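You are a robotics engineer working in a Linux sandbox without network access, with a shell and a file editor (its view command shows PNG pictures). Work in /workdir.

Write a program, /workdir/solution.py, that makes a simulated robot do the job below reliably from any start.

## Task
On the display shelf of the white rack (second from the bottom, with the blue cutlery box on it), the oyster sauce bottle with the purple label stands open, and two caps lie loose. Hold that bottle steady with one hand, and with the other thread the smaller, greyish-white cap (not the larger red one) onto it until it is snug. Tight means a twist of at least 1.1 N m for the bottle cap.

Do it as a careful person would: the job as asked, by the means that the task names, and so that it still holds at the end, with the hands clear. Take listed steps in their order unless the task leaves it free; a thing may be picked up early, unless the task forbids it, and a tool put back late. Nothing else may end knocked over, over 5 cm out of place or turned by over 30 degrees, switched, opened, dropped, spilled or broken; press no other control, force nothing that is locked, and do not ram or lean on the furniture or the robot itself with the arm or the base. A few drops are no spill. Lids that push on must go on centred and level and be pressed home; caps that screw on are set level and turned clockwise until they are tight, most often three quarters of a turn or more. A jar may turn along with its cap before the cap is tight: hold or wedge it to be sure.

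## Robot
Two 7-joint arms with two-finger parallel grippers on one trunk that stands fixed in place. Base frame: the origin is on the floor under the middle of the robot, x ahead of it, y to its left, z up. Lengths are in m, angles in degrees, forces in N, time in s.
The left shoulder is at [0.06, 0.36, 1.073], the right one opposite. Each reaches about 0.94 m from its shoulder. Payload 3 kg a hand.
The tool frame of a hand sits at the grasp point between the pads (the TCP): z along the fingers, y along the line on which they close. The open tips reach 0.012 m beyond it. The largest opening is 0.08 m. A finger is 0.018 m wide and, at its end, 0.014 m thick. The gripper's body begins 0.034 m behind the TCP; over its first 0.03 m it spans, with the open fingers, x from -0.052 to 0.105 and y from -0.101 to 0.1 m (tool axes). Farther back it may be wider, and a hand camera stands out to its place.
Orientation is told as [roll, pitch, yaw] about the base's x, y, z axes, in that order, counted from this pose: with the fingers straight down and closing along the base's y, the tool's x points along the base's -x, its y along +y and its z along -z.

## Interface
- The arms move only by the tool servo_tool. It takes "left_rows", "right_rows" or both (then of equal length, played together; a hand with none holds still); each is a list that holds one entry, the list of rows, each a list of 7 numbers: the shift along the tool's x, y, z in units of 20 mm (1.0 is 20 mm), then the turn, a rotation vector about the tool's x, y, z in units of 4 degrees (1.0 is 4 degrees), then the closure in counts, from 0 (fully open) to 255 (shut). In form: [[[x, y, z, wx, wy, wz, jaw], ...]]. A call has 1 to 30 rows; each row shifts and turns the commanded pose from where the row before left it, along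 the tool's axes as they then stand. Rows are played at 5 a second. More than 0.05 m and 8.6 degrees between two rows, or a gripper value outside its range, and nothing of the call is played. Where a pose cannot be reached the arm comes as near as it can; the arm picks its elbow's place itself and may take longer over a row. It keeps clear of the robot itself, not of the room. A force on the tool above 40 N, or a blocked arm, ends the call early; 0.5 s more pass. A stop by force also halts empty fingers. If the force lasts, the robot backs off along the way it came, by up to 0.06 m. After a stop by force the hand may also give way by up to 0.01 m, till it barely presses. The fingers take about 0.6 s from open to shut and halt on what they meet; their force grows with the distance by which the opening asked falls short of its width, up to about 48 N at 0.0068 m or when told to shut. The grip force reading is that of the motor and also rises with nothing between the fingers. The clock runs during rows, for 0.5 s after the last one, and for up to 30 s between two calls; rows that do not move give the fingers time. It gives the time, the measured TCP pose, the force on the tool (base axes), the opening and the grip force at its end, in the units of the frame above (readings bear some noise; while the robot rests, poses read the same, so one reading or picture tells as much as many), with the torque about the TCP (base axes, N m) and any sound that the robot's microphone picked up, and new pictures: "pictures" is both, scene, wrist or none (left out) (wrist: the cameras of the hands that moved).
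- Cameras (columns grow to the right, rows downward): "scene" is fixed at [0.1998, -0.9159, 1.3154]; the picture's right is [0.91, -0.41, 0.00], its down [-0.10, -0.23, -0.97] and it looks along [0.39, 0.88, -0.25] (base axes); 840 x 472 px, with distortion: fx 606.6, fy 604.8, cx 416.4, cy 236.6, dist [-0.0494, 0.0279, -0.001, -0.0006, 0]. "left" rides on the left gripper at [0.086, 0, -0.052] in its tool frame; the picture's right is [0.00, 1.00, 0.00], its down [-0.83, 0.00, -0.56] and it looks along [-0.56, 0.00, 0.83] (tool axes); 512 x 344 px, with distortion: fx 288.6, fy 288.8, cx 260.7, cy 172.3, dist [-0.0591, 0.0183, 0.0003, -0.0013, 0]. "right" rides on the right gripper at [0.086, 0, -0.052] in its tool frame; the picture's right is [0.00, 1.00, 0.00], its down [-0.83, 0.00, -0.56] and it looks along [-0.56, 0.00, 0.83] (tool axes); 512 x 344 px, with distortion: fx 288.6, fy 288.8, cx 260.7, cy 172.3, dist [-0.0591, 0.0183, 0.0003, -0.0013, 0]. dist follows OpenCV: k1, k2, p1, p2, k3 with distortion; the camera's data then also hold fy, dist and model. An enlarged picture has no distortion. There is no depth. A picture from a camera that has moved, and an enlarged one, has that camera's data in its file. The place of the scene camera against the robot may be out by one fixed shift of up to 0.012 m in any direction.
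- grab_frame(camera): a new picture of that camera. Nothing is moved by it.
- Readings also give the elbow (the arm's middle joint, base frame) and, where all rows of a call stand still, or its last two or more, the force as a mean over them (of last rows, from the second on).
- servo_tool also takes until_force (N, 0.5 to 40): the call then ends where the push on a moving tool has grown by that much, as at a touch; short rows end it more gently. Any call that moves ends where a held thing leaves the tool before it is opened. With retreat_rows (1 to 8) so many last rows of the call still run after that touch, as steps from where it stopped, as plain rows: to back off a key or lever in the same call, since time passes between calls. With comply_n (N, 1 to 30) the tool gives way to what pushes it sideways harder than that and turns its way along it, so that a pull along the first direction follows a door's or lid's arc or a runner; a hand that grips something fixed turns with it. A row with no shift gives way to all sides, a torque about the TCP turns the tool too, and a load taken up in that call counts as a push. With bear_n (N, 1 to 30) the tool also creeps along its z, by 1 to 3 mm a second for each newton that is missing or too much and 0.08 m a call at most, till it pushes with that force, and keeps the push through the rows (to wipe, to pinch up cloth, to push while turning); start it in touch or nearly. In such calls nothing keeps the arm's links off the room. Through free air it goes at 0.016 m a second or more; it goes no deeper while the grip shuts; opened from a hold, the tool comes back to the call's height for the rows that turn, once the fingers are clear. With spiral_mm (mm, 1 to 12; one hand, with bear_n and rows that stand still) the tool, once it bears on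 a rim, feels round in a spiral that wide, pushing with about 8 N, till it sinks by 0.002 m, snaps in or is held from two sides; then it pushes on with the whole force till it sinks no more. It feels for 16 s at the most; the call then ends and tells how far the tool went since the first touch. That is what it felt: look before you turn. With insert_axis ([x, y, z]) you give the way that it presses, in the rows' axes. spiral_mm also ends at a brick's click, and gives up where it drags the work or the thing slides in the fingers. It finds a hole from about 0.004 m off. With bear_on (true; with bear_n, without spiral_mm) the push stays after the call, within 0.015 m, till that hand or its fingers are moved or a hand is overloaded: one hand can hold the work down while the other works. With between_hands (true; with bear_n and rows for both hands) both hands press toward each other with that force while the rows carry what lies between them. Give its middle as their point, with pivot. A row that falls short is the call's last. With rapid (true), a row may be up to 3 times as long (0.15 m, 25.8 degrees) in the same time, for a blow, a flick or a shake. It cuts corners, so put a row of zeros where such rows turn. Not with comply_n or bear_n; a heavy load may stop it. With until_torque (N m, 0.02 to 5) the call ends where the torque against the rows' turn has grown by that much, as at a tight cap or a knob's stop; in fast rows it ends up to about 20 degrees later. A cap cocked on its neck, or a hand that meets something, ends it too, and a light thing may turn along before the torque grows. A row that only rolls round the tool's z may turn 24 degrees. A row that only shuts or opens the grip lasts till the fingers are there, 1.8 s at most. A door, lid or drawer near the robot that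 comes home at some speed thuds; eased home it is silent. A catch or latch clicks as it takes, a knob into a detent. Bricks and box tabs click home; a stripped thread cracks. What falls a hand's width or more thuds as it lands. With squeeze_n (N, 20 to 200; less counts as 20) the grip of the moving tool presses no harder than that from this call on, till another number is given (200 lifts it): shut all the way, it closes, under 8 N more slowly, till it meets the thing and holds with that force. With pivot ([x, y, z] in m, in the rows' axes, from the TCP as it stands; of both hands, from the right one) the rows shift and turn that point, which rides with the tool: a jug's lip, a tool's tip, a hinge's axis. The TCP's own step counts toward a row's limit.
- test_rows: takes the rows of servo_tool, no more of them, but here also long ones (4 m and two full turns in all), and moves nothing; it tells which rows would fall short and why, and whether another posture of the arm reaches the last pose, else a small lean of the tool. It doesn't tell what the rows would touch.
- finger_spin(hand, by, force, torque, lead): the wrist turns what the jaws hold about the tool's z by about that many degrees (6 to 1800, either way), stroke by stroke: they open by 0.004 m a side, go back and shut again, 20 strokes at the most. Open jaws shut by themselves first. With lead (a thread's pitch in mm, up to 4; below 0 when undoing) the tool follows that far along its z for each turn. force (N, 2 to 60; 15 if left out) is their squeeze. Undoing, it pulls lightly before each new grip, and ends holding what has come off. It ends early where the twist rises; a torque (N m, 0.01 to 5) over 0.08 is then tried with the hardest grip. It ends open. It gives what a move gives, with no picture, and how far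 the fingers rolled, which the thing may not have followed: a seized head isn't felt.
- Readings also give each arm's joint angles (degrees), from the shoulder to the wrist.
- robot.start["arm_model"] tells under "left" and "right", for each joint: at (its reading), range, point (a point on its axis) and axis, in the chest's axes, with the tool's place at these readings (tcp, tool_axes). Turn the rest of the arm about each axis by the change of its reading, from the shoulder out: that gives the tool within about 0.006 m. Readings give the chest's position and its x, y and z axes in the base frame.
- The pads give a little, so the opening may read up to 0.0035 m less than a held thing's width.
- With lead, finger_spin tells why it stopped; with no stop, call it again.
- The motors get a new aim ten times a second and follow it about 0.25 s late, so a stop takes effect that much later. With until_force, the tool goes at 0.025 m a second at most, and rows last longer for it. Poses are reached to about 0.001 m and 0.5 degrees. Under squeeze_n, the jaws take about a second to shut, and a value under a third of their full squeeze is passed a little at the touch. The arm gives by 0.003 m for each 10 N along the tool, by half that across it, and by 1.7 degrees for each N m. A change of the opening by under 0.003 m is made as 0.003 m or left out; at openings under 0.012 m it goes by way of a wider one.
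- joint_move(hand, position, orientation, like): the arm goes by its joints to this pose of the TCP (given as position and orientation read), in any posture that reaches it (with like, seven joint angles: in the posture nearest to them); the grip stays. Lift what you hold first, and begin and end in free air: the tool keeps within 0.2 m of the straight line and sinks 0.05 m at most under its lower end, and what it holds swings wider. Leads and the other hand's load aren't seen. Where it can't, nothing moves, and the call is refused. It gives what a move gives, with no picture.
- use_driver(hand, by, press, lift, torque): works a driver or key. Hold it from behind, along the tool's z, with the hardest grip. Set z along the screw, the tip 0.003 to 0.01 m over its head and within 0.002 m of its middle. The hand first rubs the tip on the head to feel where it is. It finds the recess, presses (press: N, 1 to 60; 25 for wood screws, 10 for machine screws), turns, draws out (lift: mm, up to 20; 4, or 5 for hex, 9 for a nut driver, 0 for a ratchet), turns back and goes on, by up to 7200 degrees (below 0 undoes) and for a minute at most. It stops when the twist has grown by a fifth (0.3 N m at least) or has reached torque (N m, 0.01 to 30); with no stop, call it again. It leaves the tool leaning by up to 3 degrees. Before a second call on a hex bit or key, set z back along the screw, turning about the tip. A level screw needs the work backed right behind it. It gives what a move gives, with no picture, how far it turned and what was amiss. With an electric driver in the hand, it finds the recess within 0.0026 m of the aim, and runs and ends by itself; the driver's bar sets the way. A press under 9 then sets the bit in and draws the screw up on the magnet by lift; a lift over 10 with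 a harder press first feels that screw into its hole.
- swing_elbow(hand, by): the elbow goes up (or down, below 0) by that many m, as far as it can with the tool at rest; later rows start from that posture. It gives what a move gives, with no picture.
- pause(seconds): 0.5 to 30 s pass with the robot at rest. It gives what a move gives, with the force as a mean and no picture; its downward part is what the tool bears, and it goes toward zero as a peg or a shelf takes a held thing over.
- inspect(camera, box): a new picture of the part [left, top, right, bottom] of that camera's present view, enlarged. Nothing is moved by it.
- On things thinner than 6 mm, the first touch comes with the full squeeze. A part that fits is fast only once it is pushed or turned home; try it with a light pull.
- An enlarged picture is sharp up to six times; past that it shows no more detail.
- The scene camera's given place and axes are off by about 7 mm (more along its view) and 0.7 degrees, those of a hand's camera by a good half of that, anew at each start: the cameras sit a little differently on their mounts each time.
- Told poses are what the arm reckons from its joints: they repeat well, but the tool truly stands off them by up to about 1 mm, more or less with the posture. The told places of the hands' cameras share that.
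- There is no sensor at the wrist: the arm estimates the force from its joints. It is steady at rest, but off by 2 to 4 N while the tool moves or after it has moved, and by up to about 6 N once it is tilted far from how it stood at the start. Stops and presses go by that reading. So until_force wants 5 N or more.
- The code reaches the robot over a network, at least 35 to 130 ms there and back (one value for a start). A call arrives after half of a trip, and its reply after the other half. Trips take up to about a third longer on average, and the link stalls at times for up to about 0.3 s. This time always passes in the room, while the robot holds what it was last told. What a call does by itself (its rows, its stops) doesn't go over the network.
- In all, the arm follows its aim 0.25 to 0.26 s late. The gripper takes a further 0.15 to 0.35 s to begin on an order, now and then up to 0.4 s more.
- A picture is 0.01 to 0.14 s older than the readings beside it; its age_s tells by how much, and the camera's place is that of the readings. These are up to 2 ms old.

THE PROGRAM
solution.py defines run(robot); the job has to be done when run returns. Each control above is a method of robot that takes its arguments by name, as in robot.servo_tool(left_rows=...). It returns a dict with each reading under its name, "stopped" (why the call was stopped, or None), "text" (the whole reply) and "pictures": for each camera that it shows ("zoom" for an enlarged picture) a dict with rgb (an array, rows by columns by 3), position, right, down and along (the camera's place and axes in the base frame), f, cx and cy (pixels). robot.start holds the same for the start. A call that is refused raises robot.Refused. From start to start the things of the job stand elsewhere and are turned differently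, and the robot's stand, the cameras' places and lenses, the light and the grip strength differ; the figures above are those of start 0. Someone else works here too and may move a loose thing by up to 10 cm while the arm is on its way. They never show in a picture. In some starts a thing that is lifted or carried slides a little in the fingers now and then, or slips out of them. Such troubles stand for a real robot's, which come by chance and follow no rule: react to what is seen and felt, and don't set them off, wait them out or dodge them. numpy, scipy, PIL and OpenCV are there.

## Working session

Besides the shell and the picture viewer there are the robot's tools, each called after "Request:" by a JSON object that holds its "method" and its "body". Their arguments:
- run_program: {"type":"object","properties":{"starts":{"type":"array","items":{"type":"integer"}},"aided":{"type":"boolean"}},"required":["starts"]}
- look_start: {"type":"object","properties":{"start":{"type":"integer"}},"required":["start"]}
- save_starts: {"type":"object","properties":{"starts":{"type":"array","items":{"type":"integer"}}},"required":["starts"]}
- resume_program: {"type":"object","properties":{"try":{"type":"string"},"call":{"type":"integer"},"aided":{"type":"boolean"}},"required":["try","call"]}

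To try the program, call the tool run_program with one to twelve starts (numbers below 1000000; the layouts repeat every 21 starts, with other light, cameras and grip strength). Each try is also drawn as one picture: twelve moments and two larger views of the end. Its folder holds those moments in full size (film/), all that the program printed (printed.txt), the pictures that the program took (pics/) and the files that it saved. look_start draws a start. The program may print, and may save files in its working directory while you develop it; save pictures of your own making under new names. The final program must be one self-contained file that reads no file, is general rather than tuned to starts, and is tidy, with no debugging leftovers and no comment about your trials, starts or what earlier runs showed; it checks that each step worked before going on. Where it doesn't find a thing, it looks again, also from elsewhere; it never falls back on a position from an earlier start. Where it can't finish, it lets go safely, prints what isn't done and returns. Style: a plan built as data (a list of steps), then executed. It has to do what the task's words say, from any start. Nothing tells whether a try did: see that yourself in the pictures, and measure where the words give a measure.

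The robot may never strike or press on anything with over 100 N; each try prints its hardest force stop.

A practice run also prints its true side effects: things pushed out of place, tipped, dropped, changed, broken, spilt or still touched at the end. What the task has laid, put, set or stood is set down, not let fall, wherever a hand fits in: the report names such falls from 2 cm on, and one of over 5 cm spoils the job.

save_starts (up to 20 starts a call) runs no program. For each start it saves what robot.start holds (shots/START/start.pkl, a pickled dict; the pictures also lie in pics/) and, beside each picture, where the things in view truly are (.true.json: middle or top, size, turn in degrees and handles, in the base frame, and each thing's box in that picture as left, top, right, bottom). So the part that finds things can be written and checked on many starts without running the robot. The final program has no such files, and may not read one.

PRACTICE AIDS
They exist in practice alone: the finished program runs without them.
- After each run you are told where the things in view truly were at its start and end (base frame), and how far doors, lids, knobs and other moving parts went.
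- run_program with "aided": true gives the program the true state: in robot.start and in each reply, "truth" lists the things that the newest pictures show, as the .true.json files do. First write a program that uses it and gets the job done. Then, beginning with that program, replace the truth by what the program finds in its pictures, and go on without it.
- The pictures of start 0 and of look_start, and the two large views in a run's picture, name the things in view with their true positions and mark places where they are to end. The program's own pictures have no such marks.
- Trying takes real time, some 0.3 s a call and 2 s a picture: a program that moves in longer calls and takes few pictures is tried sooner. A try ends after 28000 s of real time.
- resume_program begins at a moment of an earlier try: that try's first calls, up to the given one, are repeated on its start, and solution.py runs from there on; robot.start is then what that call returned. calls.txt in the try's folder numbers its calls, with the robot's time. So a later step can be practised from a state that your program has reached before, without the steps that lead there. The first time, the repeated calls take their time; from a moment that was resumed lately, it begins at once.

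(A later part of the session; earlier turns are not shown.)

View /workdir/dev/scene_0.png

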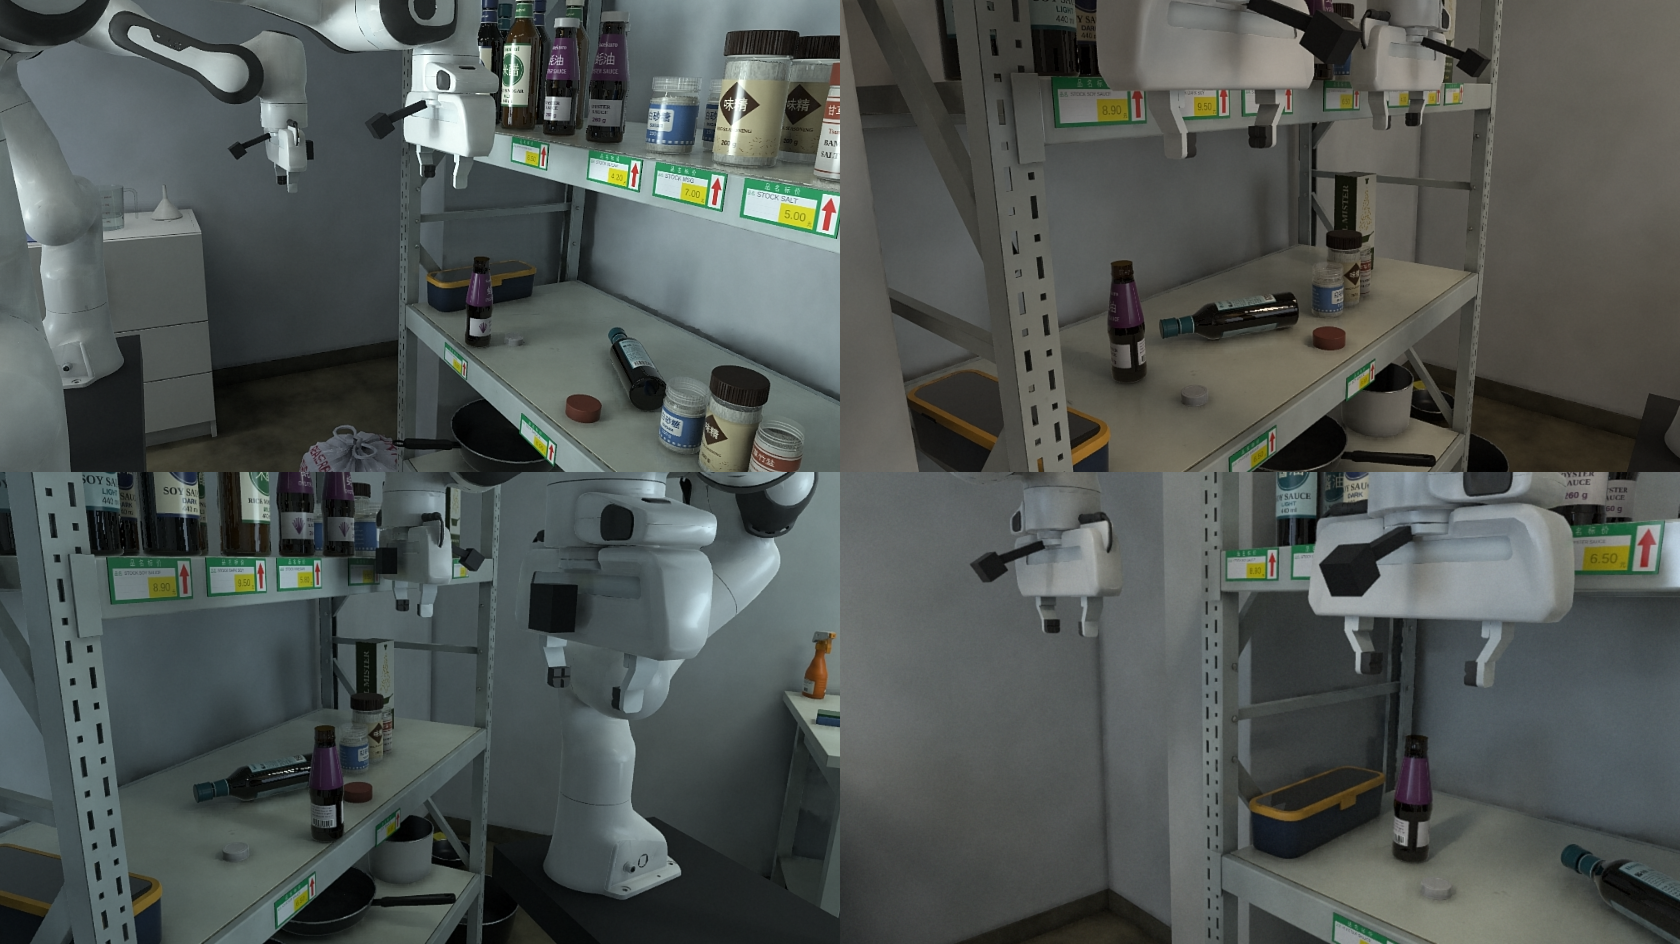

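View /workdir/dev/scene_4.png

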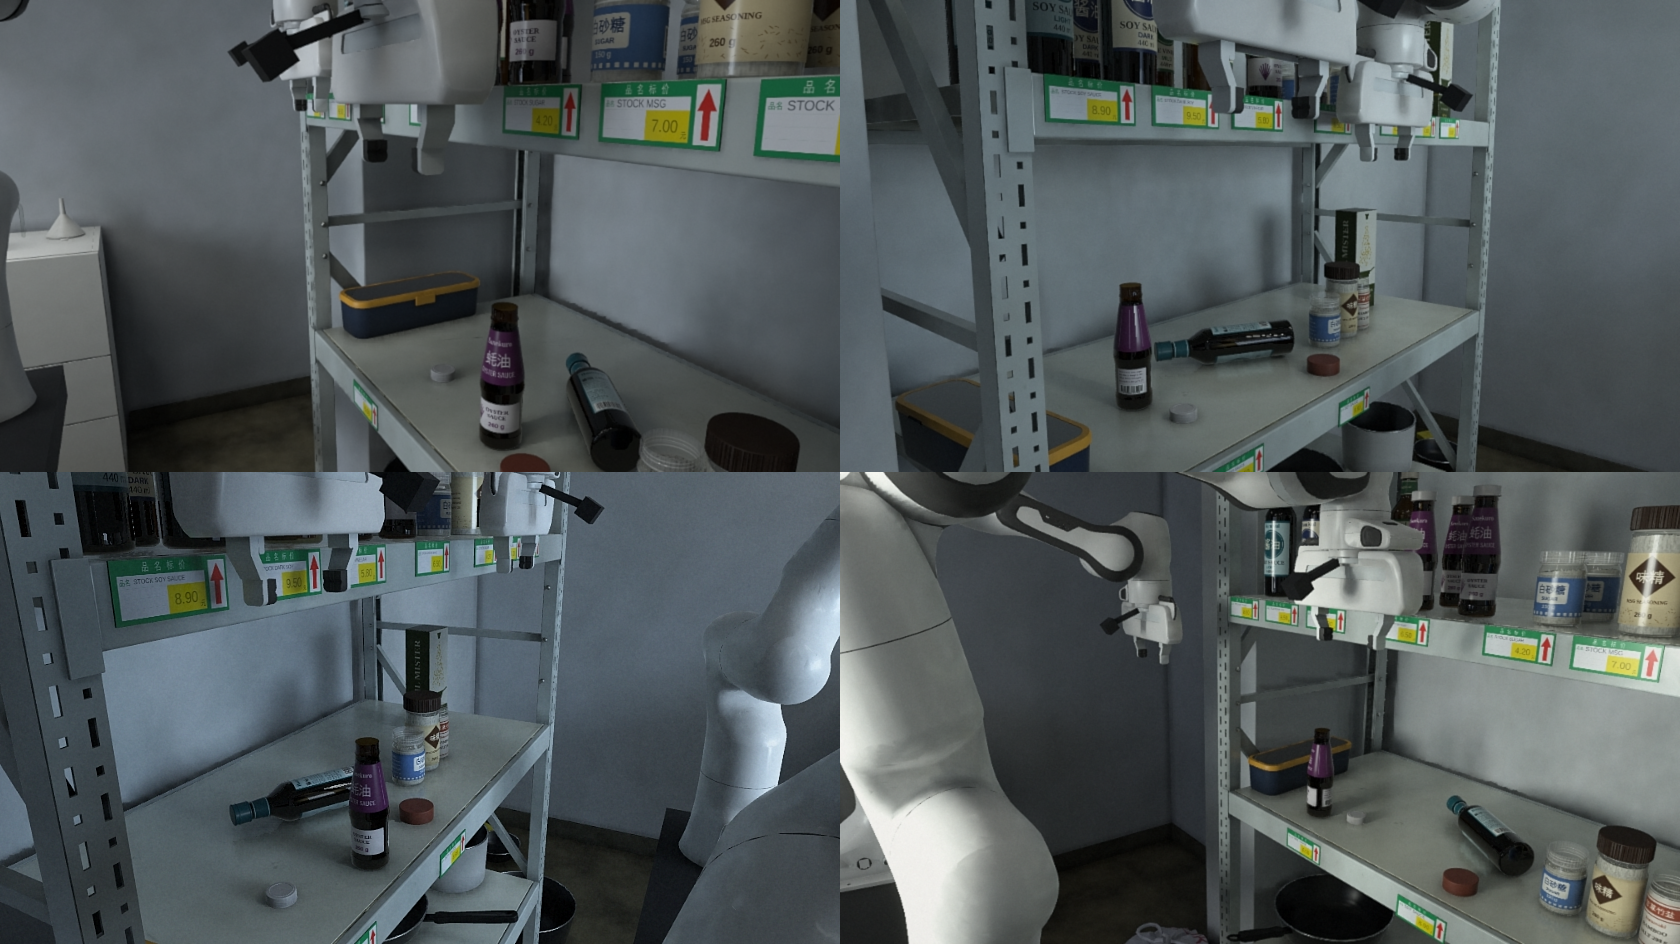

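View /workdir/dev/scene_8.png

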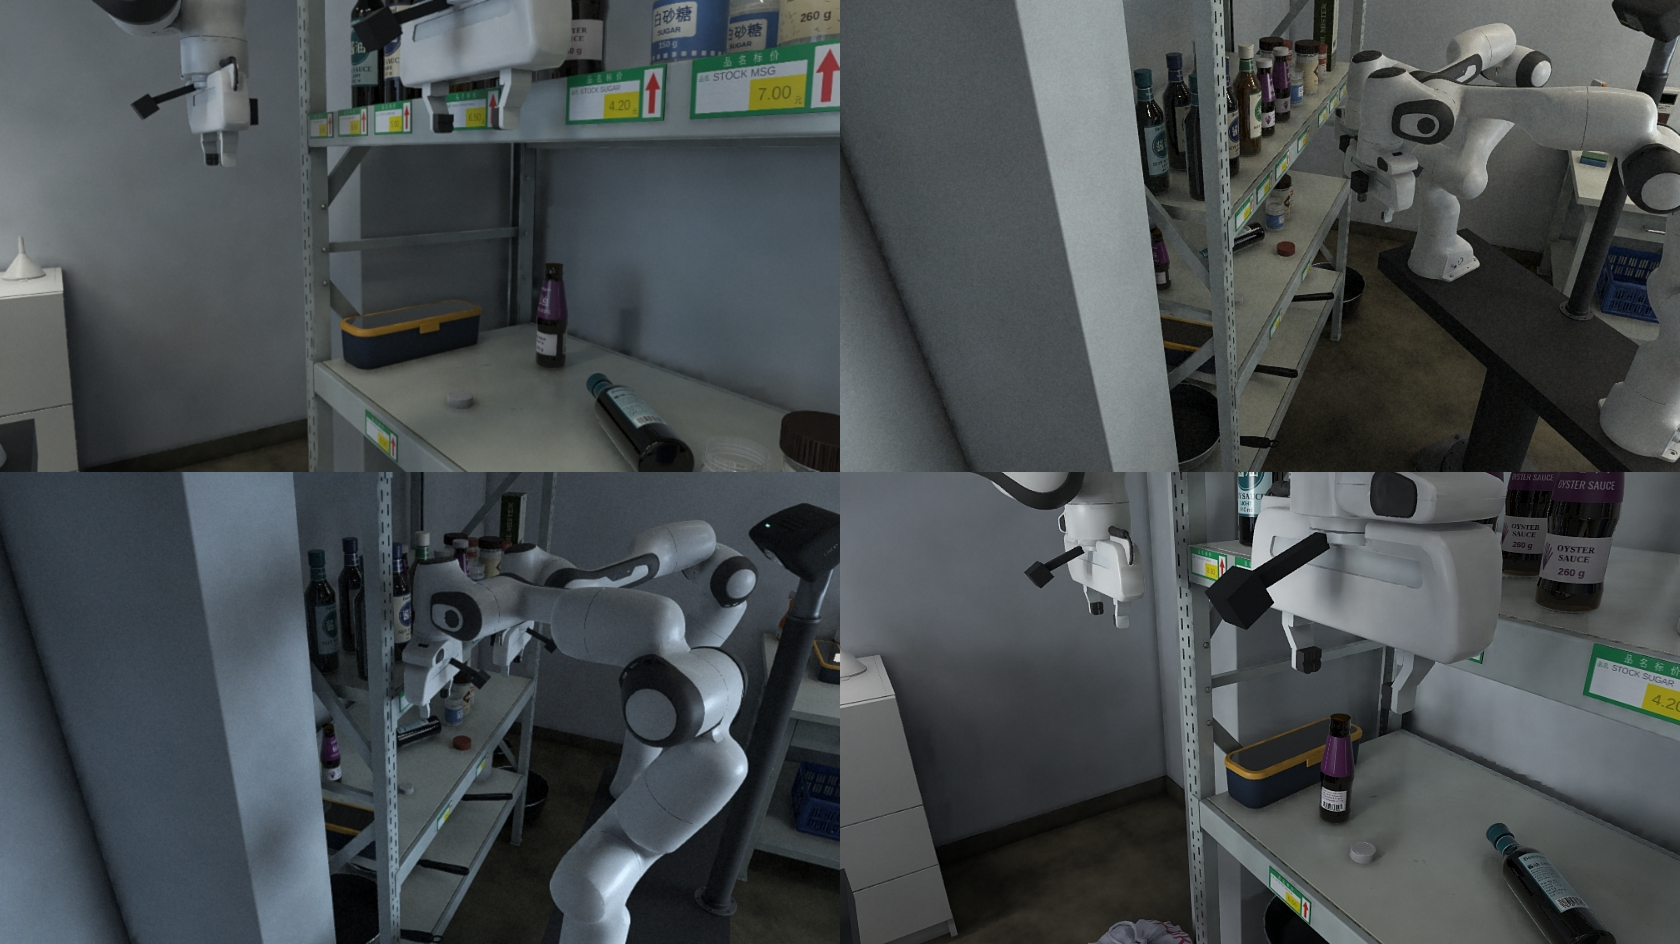

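View /workdir/dev/scene_12.png

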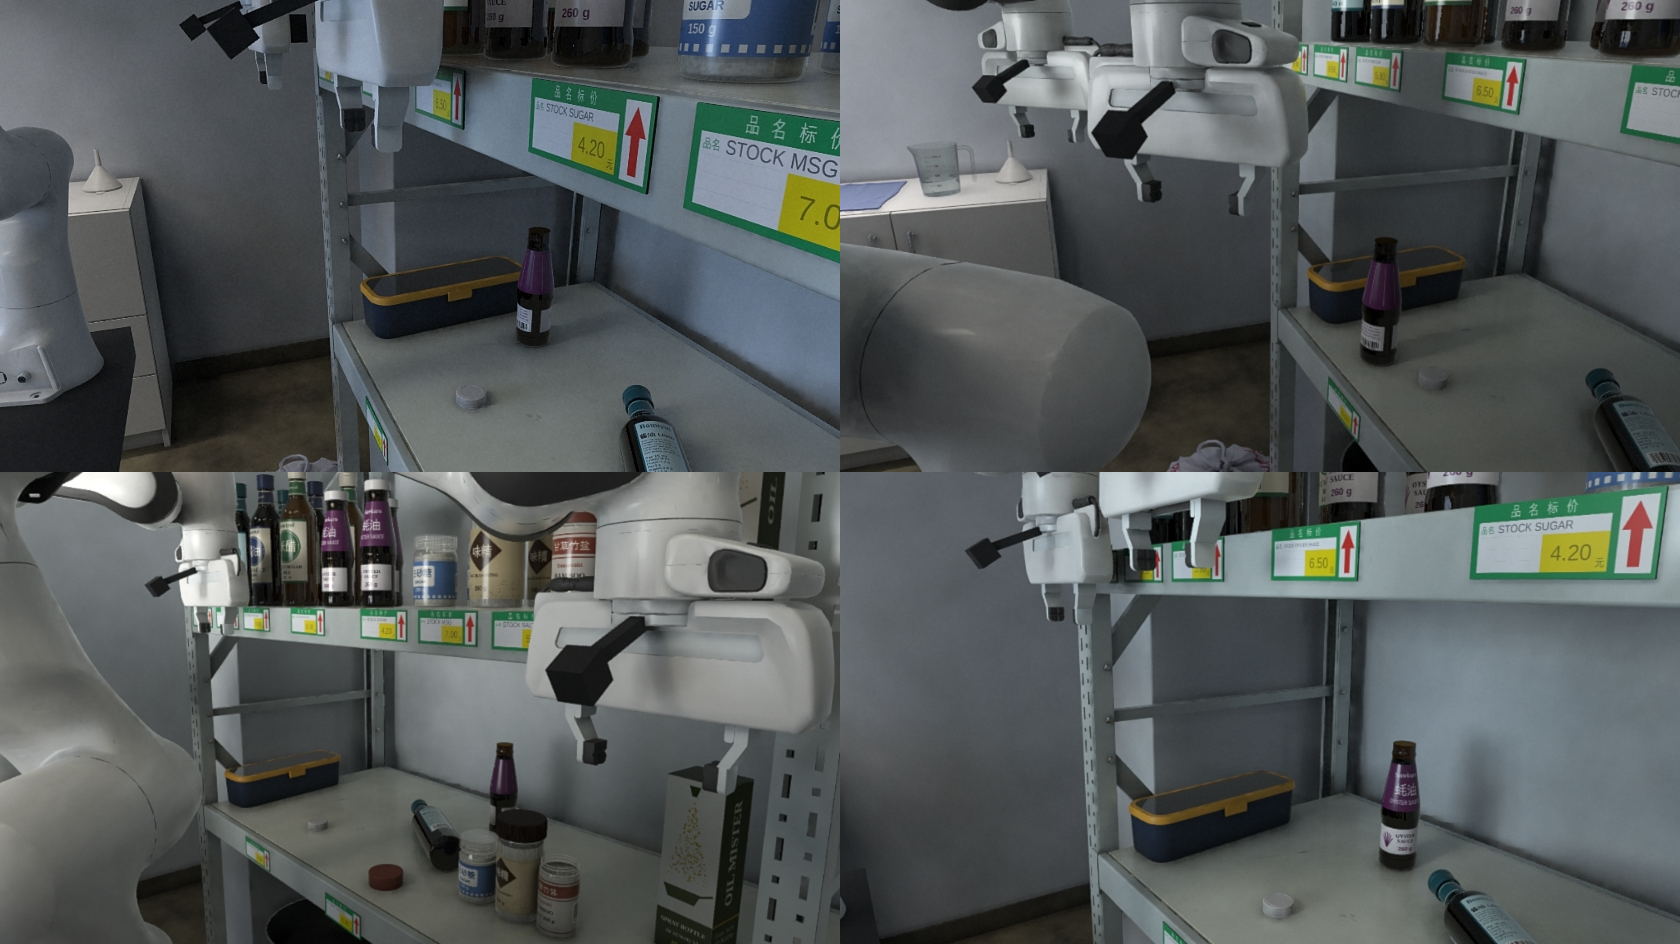

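View /workdir/dev/scene_16.png

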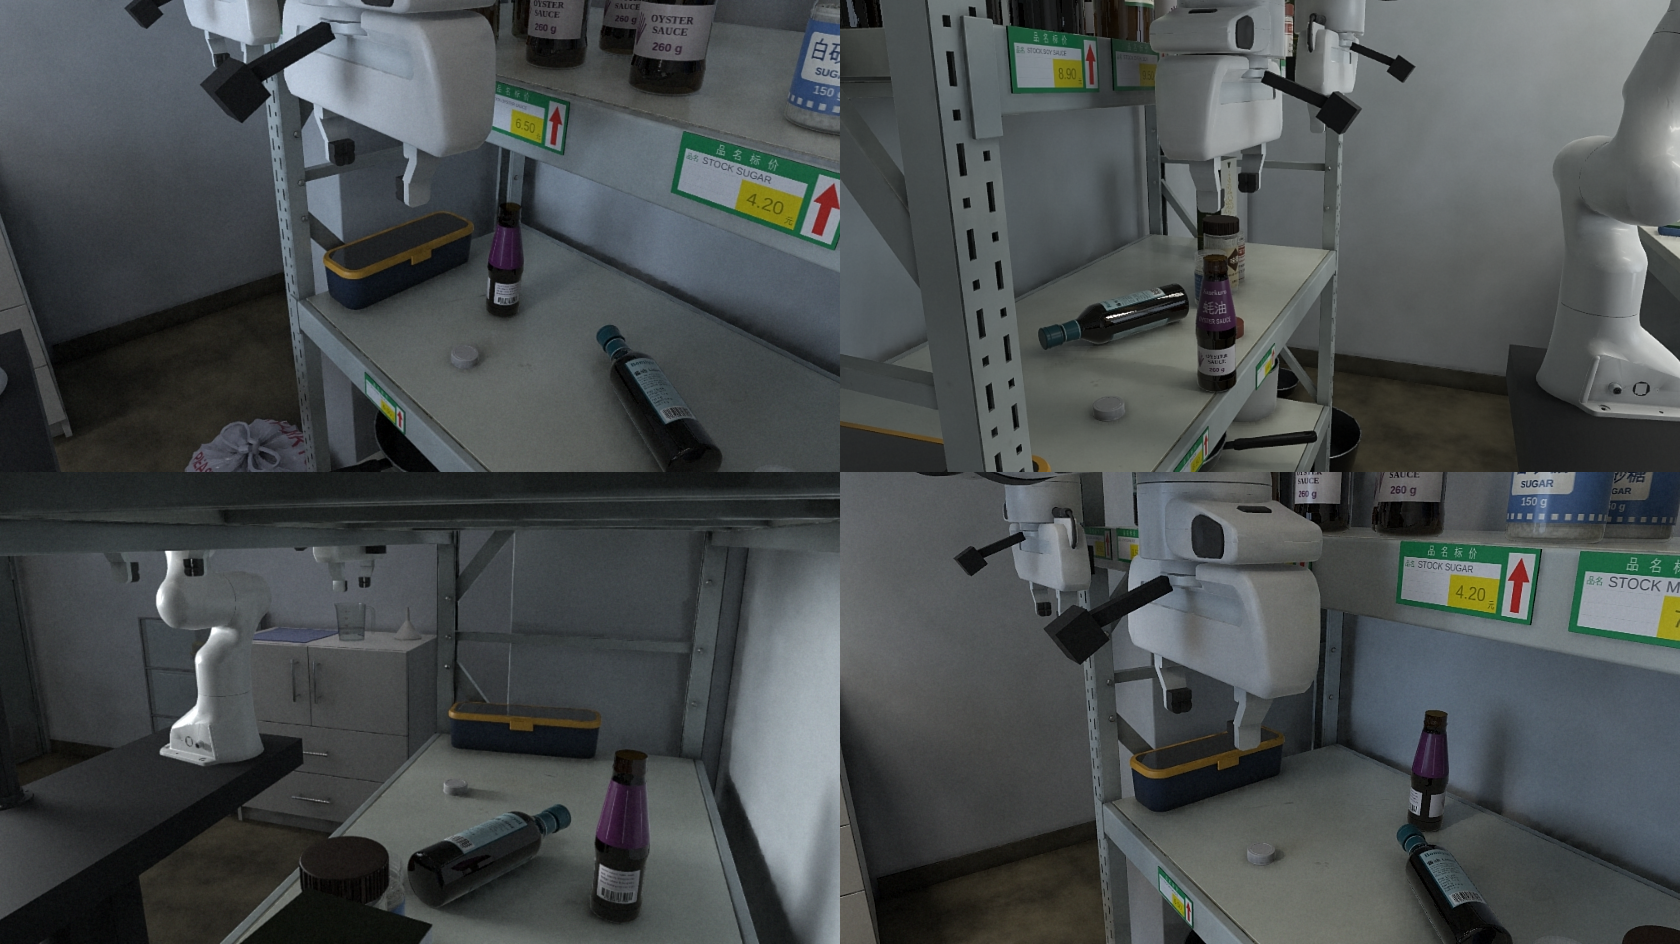

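```bash
cd /workdir; cat > dev/mont2.py <<'E'
import pickle, numpy as np, json
from PIL import Image, ImageDraw
for g in range(0,21,7):
    W=Image.new('RGB',(512*4,344*4))
    for i,s in enumerate(range(g,min(g+7,21))):
        st=pickle.load(open(f'shots/{s}/start.pkl','rb'))
        for j,c in enumerate(['left','right']):
            im=Image.fromarray(st['pictures'][c]['rgb'][::-1,::-1].copy())
            ImageDraw.Draw(im).text((5,5),f'{s} {c}',fill=(255,255,0))
            W.paste(im,(((i%2)*2+j)*512,(i//2)*344))
    W.save(f'dev/wrist_{g}.png')
E
python3 dev/mont2.py
```

```text
(no output)
```

View /workdir/dev/wrist_0.png

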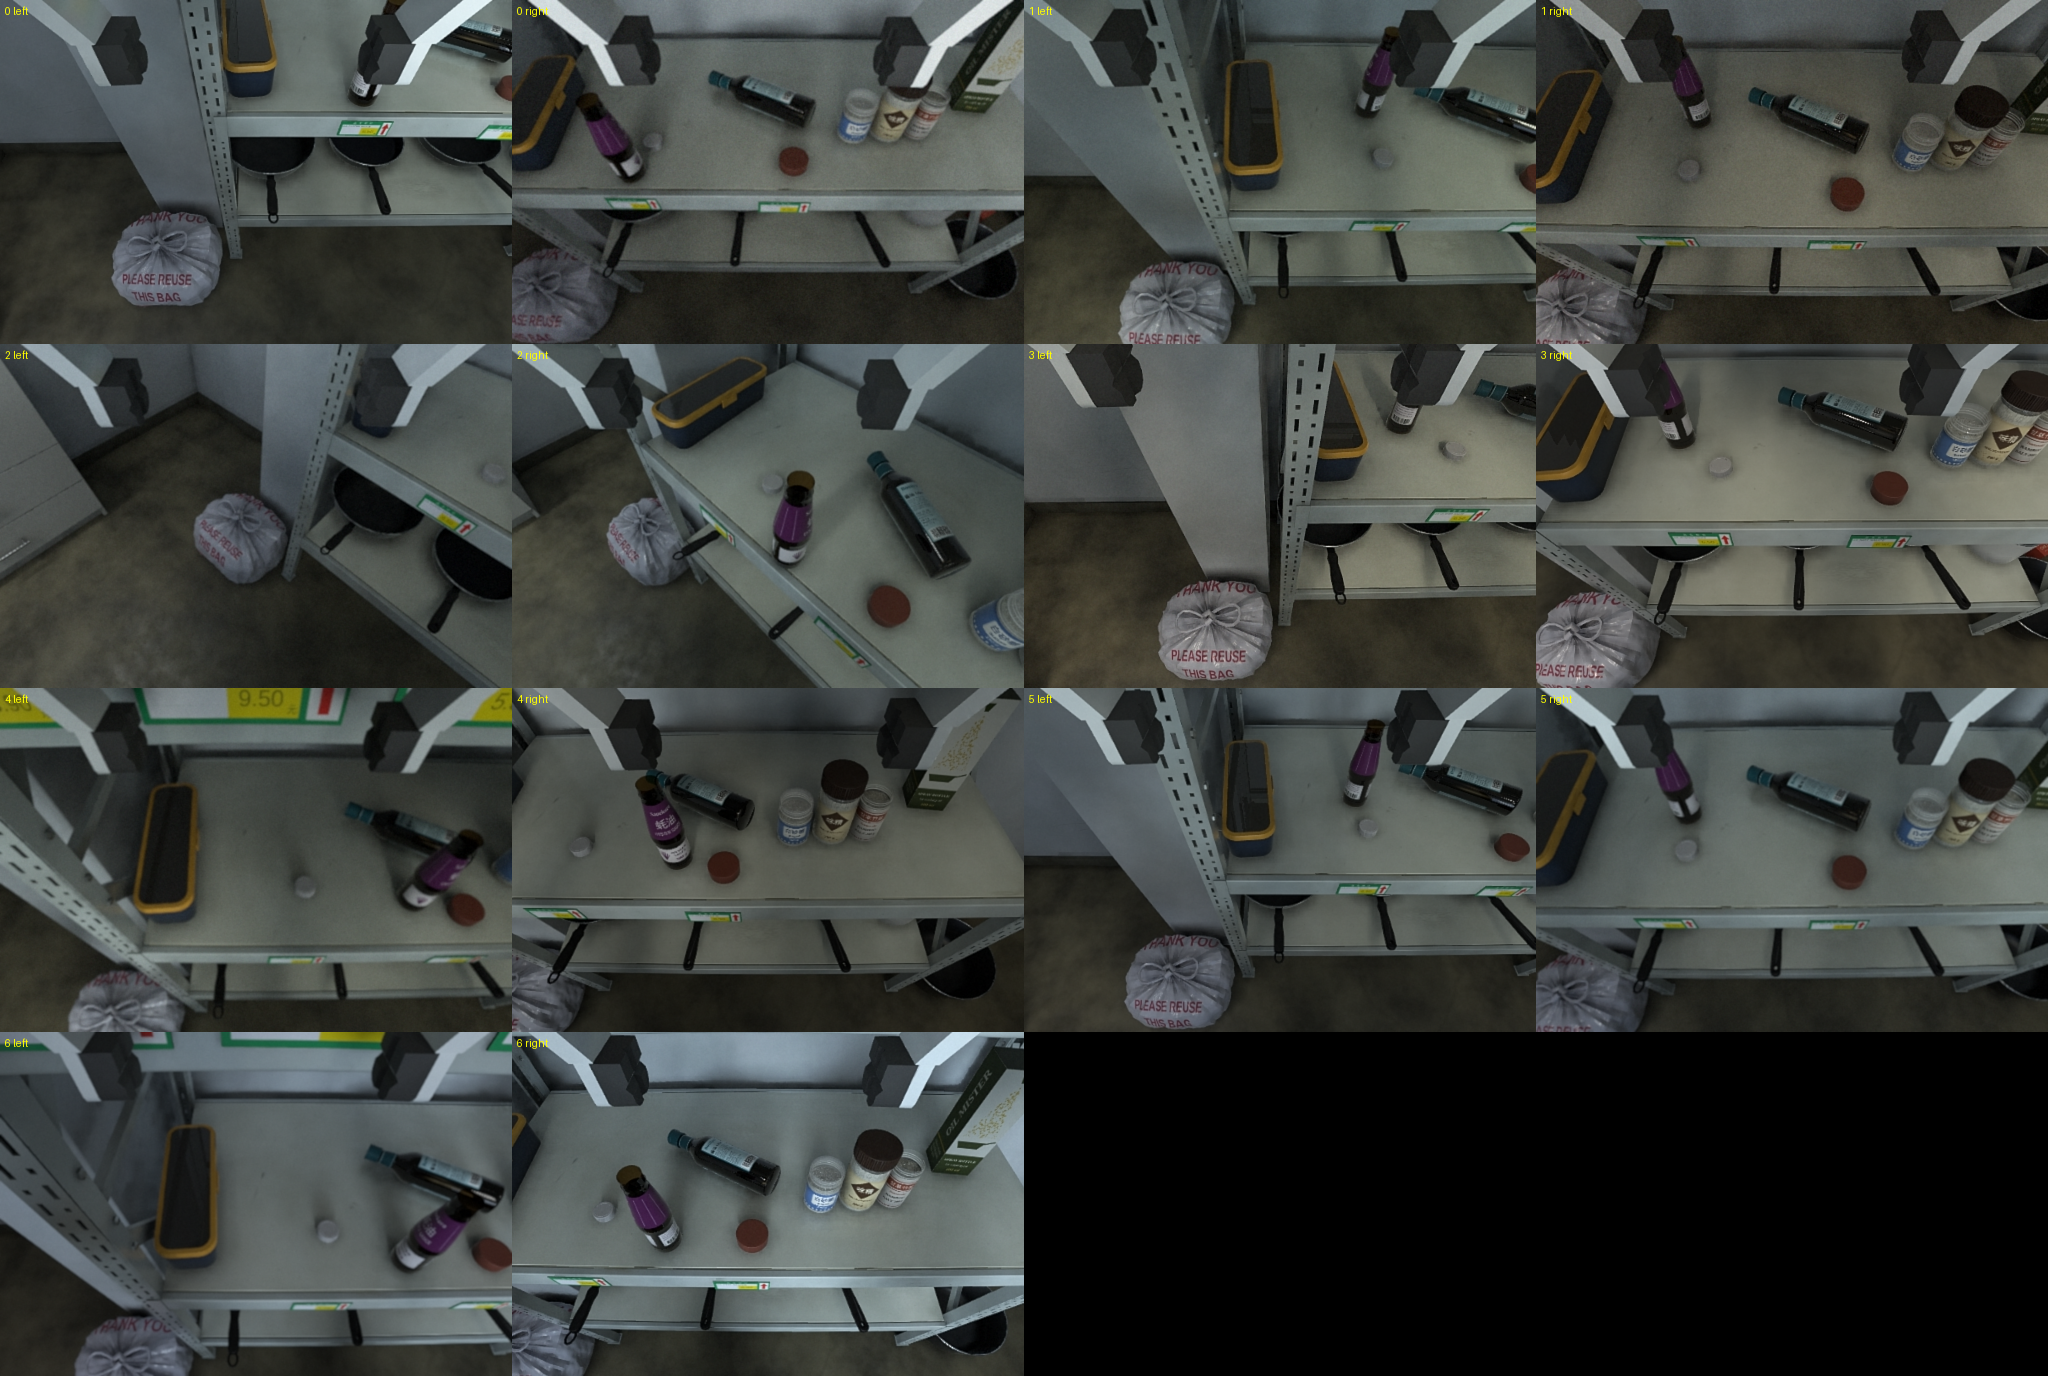

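View /workdir/dev/wrist_7.png

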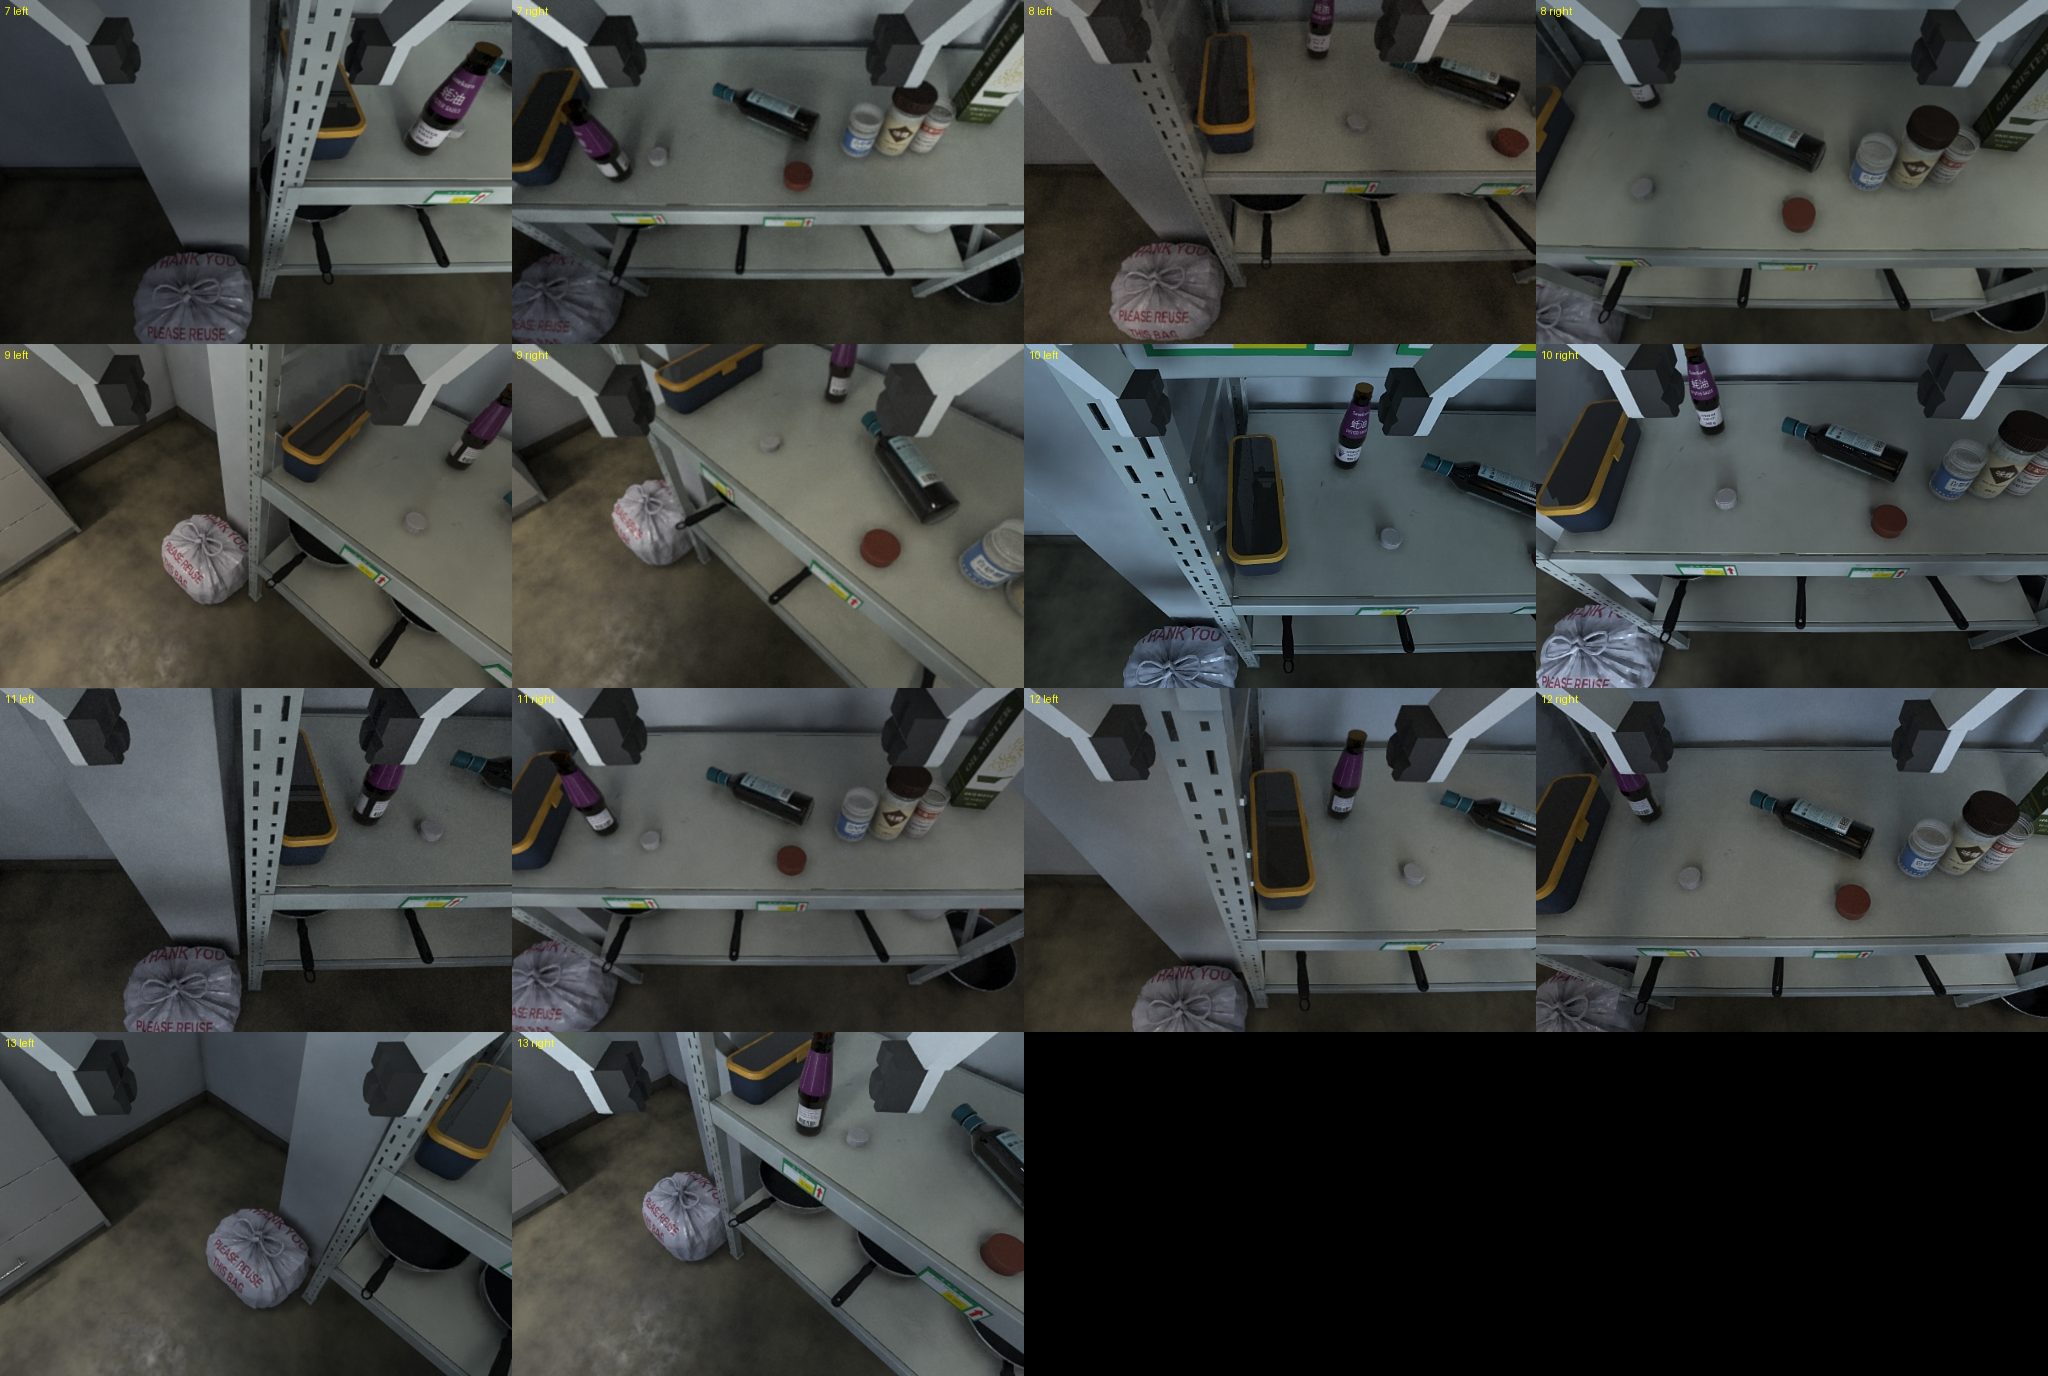

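```bash
cd /workdir; cat > dev/racks.py <<'E'
import pickle, numpy as np, json, cv2
def ray(p,uv):
    K=np.array([[p['f'],0,p['cx']],[0,p.get('fy',p['f']),p['cy']],[0,0,1]])
    n=cv2.undistortPoints(np.array(uv,float).reshape(-1,1,2),K,np.array(p.get('dist',np.zeros(5)),float)).reshape(-1,2)
    return n[:,:1]*p['right']+n[:,1:]*p['down']+p['along']
out={}
for s in range(21):
    st=pickle.load(open(f'shots/{s}/start.pkl','rb'))
    p=st['pictures']['right']; rgb=p['rgb'].astype(float)
    m=((rgb[...,0]>1.5*rgb[...,1])&(rgb[...,0]>1.5*rgb[...,2])&(rgb[...,0]>45)).astype(np.uint8)
    n,l,stt,c=cv2.connectedComponentsWithStats(m)
    best=None
    for i in range(1,n):
        x,y,w,h,a=stt[i]
        if a>250 and a/(w*h)>0.65 and 0.6<w/h<1.6:
            d=ray(p,[c[i]])[0]; P=p['position']+d*(0.811-p['position'][2])/d[2]; best=P
    th=json.load(open(f'shots/{s}/pics/000_scene.true.json'))['things']
    b=[t for t in th if t['name']=='oyster sauce bottle' and t['centre'][2]<1][0]
    tags=[t['yaw'] for t in th if 'tag' in t['name']]
    yaw=-45 if s in (2,9,13) else (tags[0]+90 if tags else 0)
    u=np.array([np.cos(np.radians(yaw)),np.sin(np.radians(yaw))]); v=np.array([-u[1],u[0]])
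    if best is None: print(s,'no lid',yaw); continue
    lid=best[:2]; lu,lv=lid@u,lid@v
    lu=round((lu-0.02)/0.05)*0.05+0.02; lv=round(lv/0.05)*0.05
    B=np.array(b['centre'][:2]); cap=(lu+0.05)*u+(lv+0.28)*v
    L=np.array([.06,.36]);R=np.array([.06,-.36])
    out[s]=dict(yaw=yaw,front=lu-0.073,capv=lv+0.28,bottle=B.tolist(),cap=cap.tolist())
    print(s,'yaw',yaw,'lid raw %.3f %.3f'%(lid@u,lid@v),'front %.3f capv %.2f'%(lu-0.073,lv+0.28),'bottle depth %.3f lat(from cap) %.3f'%(B@u-lu+0.073,B@v-lv-0.28),' bottle L %.2f R %.2f'%(np.linalg.norm(B-L),np.linalg.norm(B-R)),' cap L %.2f R %.2f'%(np.linalg.norm(cap-L),np.linalg.norm(cap-R)))
json.dump(out,open('dev/layouts.json','w'))
E
python3 dev/racks.py
```

```text
0 yaw 0.0 lid raw 0.816 -0.251 front 0.747 capv 0.03 bottle depth 0.052 lat(from cap) 0.026  bottle L 0.80 R 0.85  cap L 0.87 R 0.90
1 yaw 0.0 lid raw 0.619 -0.252 front 0.547 capv 0.03 bottle depth 0.254 lat(from cap) 0.006  bottle L 0.81 R 0.84  cap L 0.69 R 0.72
2 yaw -45 lid raw 0.716 -0.194 front 0.647 capv 0.08 bottle depth 0.036 lat(from cap) -0.118  bottle L 0.96 R 0.42  cap L 1.01 R 0.56
3 yaw 0.0 lid raw 0.776 -0.402 front 0.697 capv -0.12 bottle depth 0.199 lat(from cap) 0.085  bottle L 0.92 R 0.90  cap L 0.90 R 0.80
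4 yaw 0.0 lid raw 0.669 -0.254 front 0.597 capv 0.03 bottle depth 0.099 lat(from cap) -0.193  bottle L 0.82 R 0.67  cap L 0.74 R 0.77
5 yaw 0.0 lid raw 0.728 -0.352 front 0.647 capv -0.07 bottle depth 0.212 lat(from cap) 0.014  bottle L 0.90 R 0.85  cap L 0.83 R 0.77
6 yaw 0.0 lid raw 0.527 -0.146 front 0.447 capv 0.13 bottle depth 0.069 lat(from cap) -0.129  bottle L 0.58 R 0.58  cap L 0.56 R 0.71
7 yaw 0.0 lid raw 0.767 -0.402 front 0.697 capv -0.12 bottle depth 0.087 lat(from cap) 0.072  bottle L 0.83 R 0.79  cap L 0.90 R 0.80
8 yaw 0.0 lid raw 0.669 -0.203 front 0.597 capv 0.08 bottle depth 0.357 lat(from cap) 0.055  bottle L 0.92 R 1.02  cap L 0.72 R 0.79
9 yaw -45 lid raw 0.719 -0.056 front 0.647 capv 0.23 bottle depth 0.344 lat(from cap) 0.007  bottle L 1.20 R 0.83  cap L 0.98 R 0.65
10 no lid 0.0
11 yaw 0.0 lid raw 0.769 -0.303 front 0.697 capv -0.02 bottle depth 0.161 lat(from cap) 0.106  bottle L 0.84 R 0.91  cap L 0.85 R 0.83
12 yaw 0.0 lid raw 0.569 -0.299 front 0.497 capv -0.02 bottle depth 0.282 lat(from cap) 0.117  bottle L 0.77 R 0.85  cap L 0.68 R 0.66
13 yaw -45 lid raw 0.771 -0.250 front 0.697 capv 0.03 bottle depth 0.084 lat(from cap) 0.083  bottle L 1.01 R 0.58  cap L 1.07 R 0.58
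14 yaw 0.0 lid raw 0.434 -0.825 front 0.347 capv -0.52 bottle depth 0.472 lat(from cap) 0.384  bottle L 0.91 R 0.79  cap L 0.97 R 0.44
15 yaw 0.0 lid raw 0.515 -0.348 front 0.447 capv -0.07 bottle depth 0.345 lat(from cap) 0.004  bottle L 0.85 R 0.79  cap L 0.67 R 0.59
16 yaw 0.0 lid raw 0.622 -0.350 front 0.547 capv -0.07 bottle depth 0.255 lat(from cap) 0.063  bottle L 0.83 R 0.82  cap L 0.75 R 0.68
17 yaw 0.0 lid raw 0.623 -0.254 front 0.547 capv 0.03 bottle depth 0.024 lat(from cap) -0.115  bottle L 0.68 R 0.58  cap L 0.69 R 0.72
18 yaw 0.0 lid raw 0.561 -0.099 front 0.497 capv 0.18 bottle depth 0.375 lat(from cap) -0.261  bottle L 0.92 R 0.86  cap L 0.59 R 0.78
19 yaw 0.0 lid raw 0.618 -0.350 front 0.547 capv -0.07 bottle depth 0.387 lat(from cap) -0.062  bottle L 1.00 R 0.90  cap L 0.75 R 0.68
20 yaw 0.0 lid raw 0.772 -0.302 front 0.697 capv -0.02 bottle depth 0.041 lat(from cap) -0.009  bottle L 0.78 R 0.75  cap L 0.85 R 0.83
```

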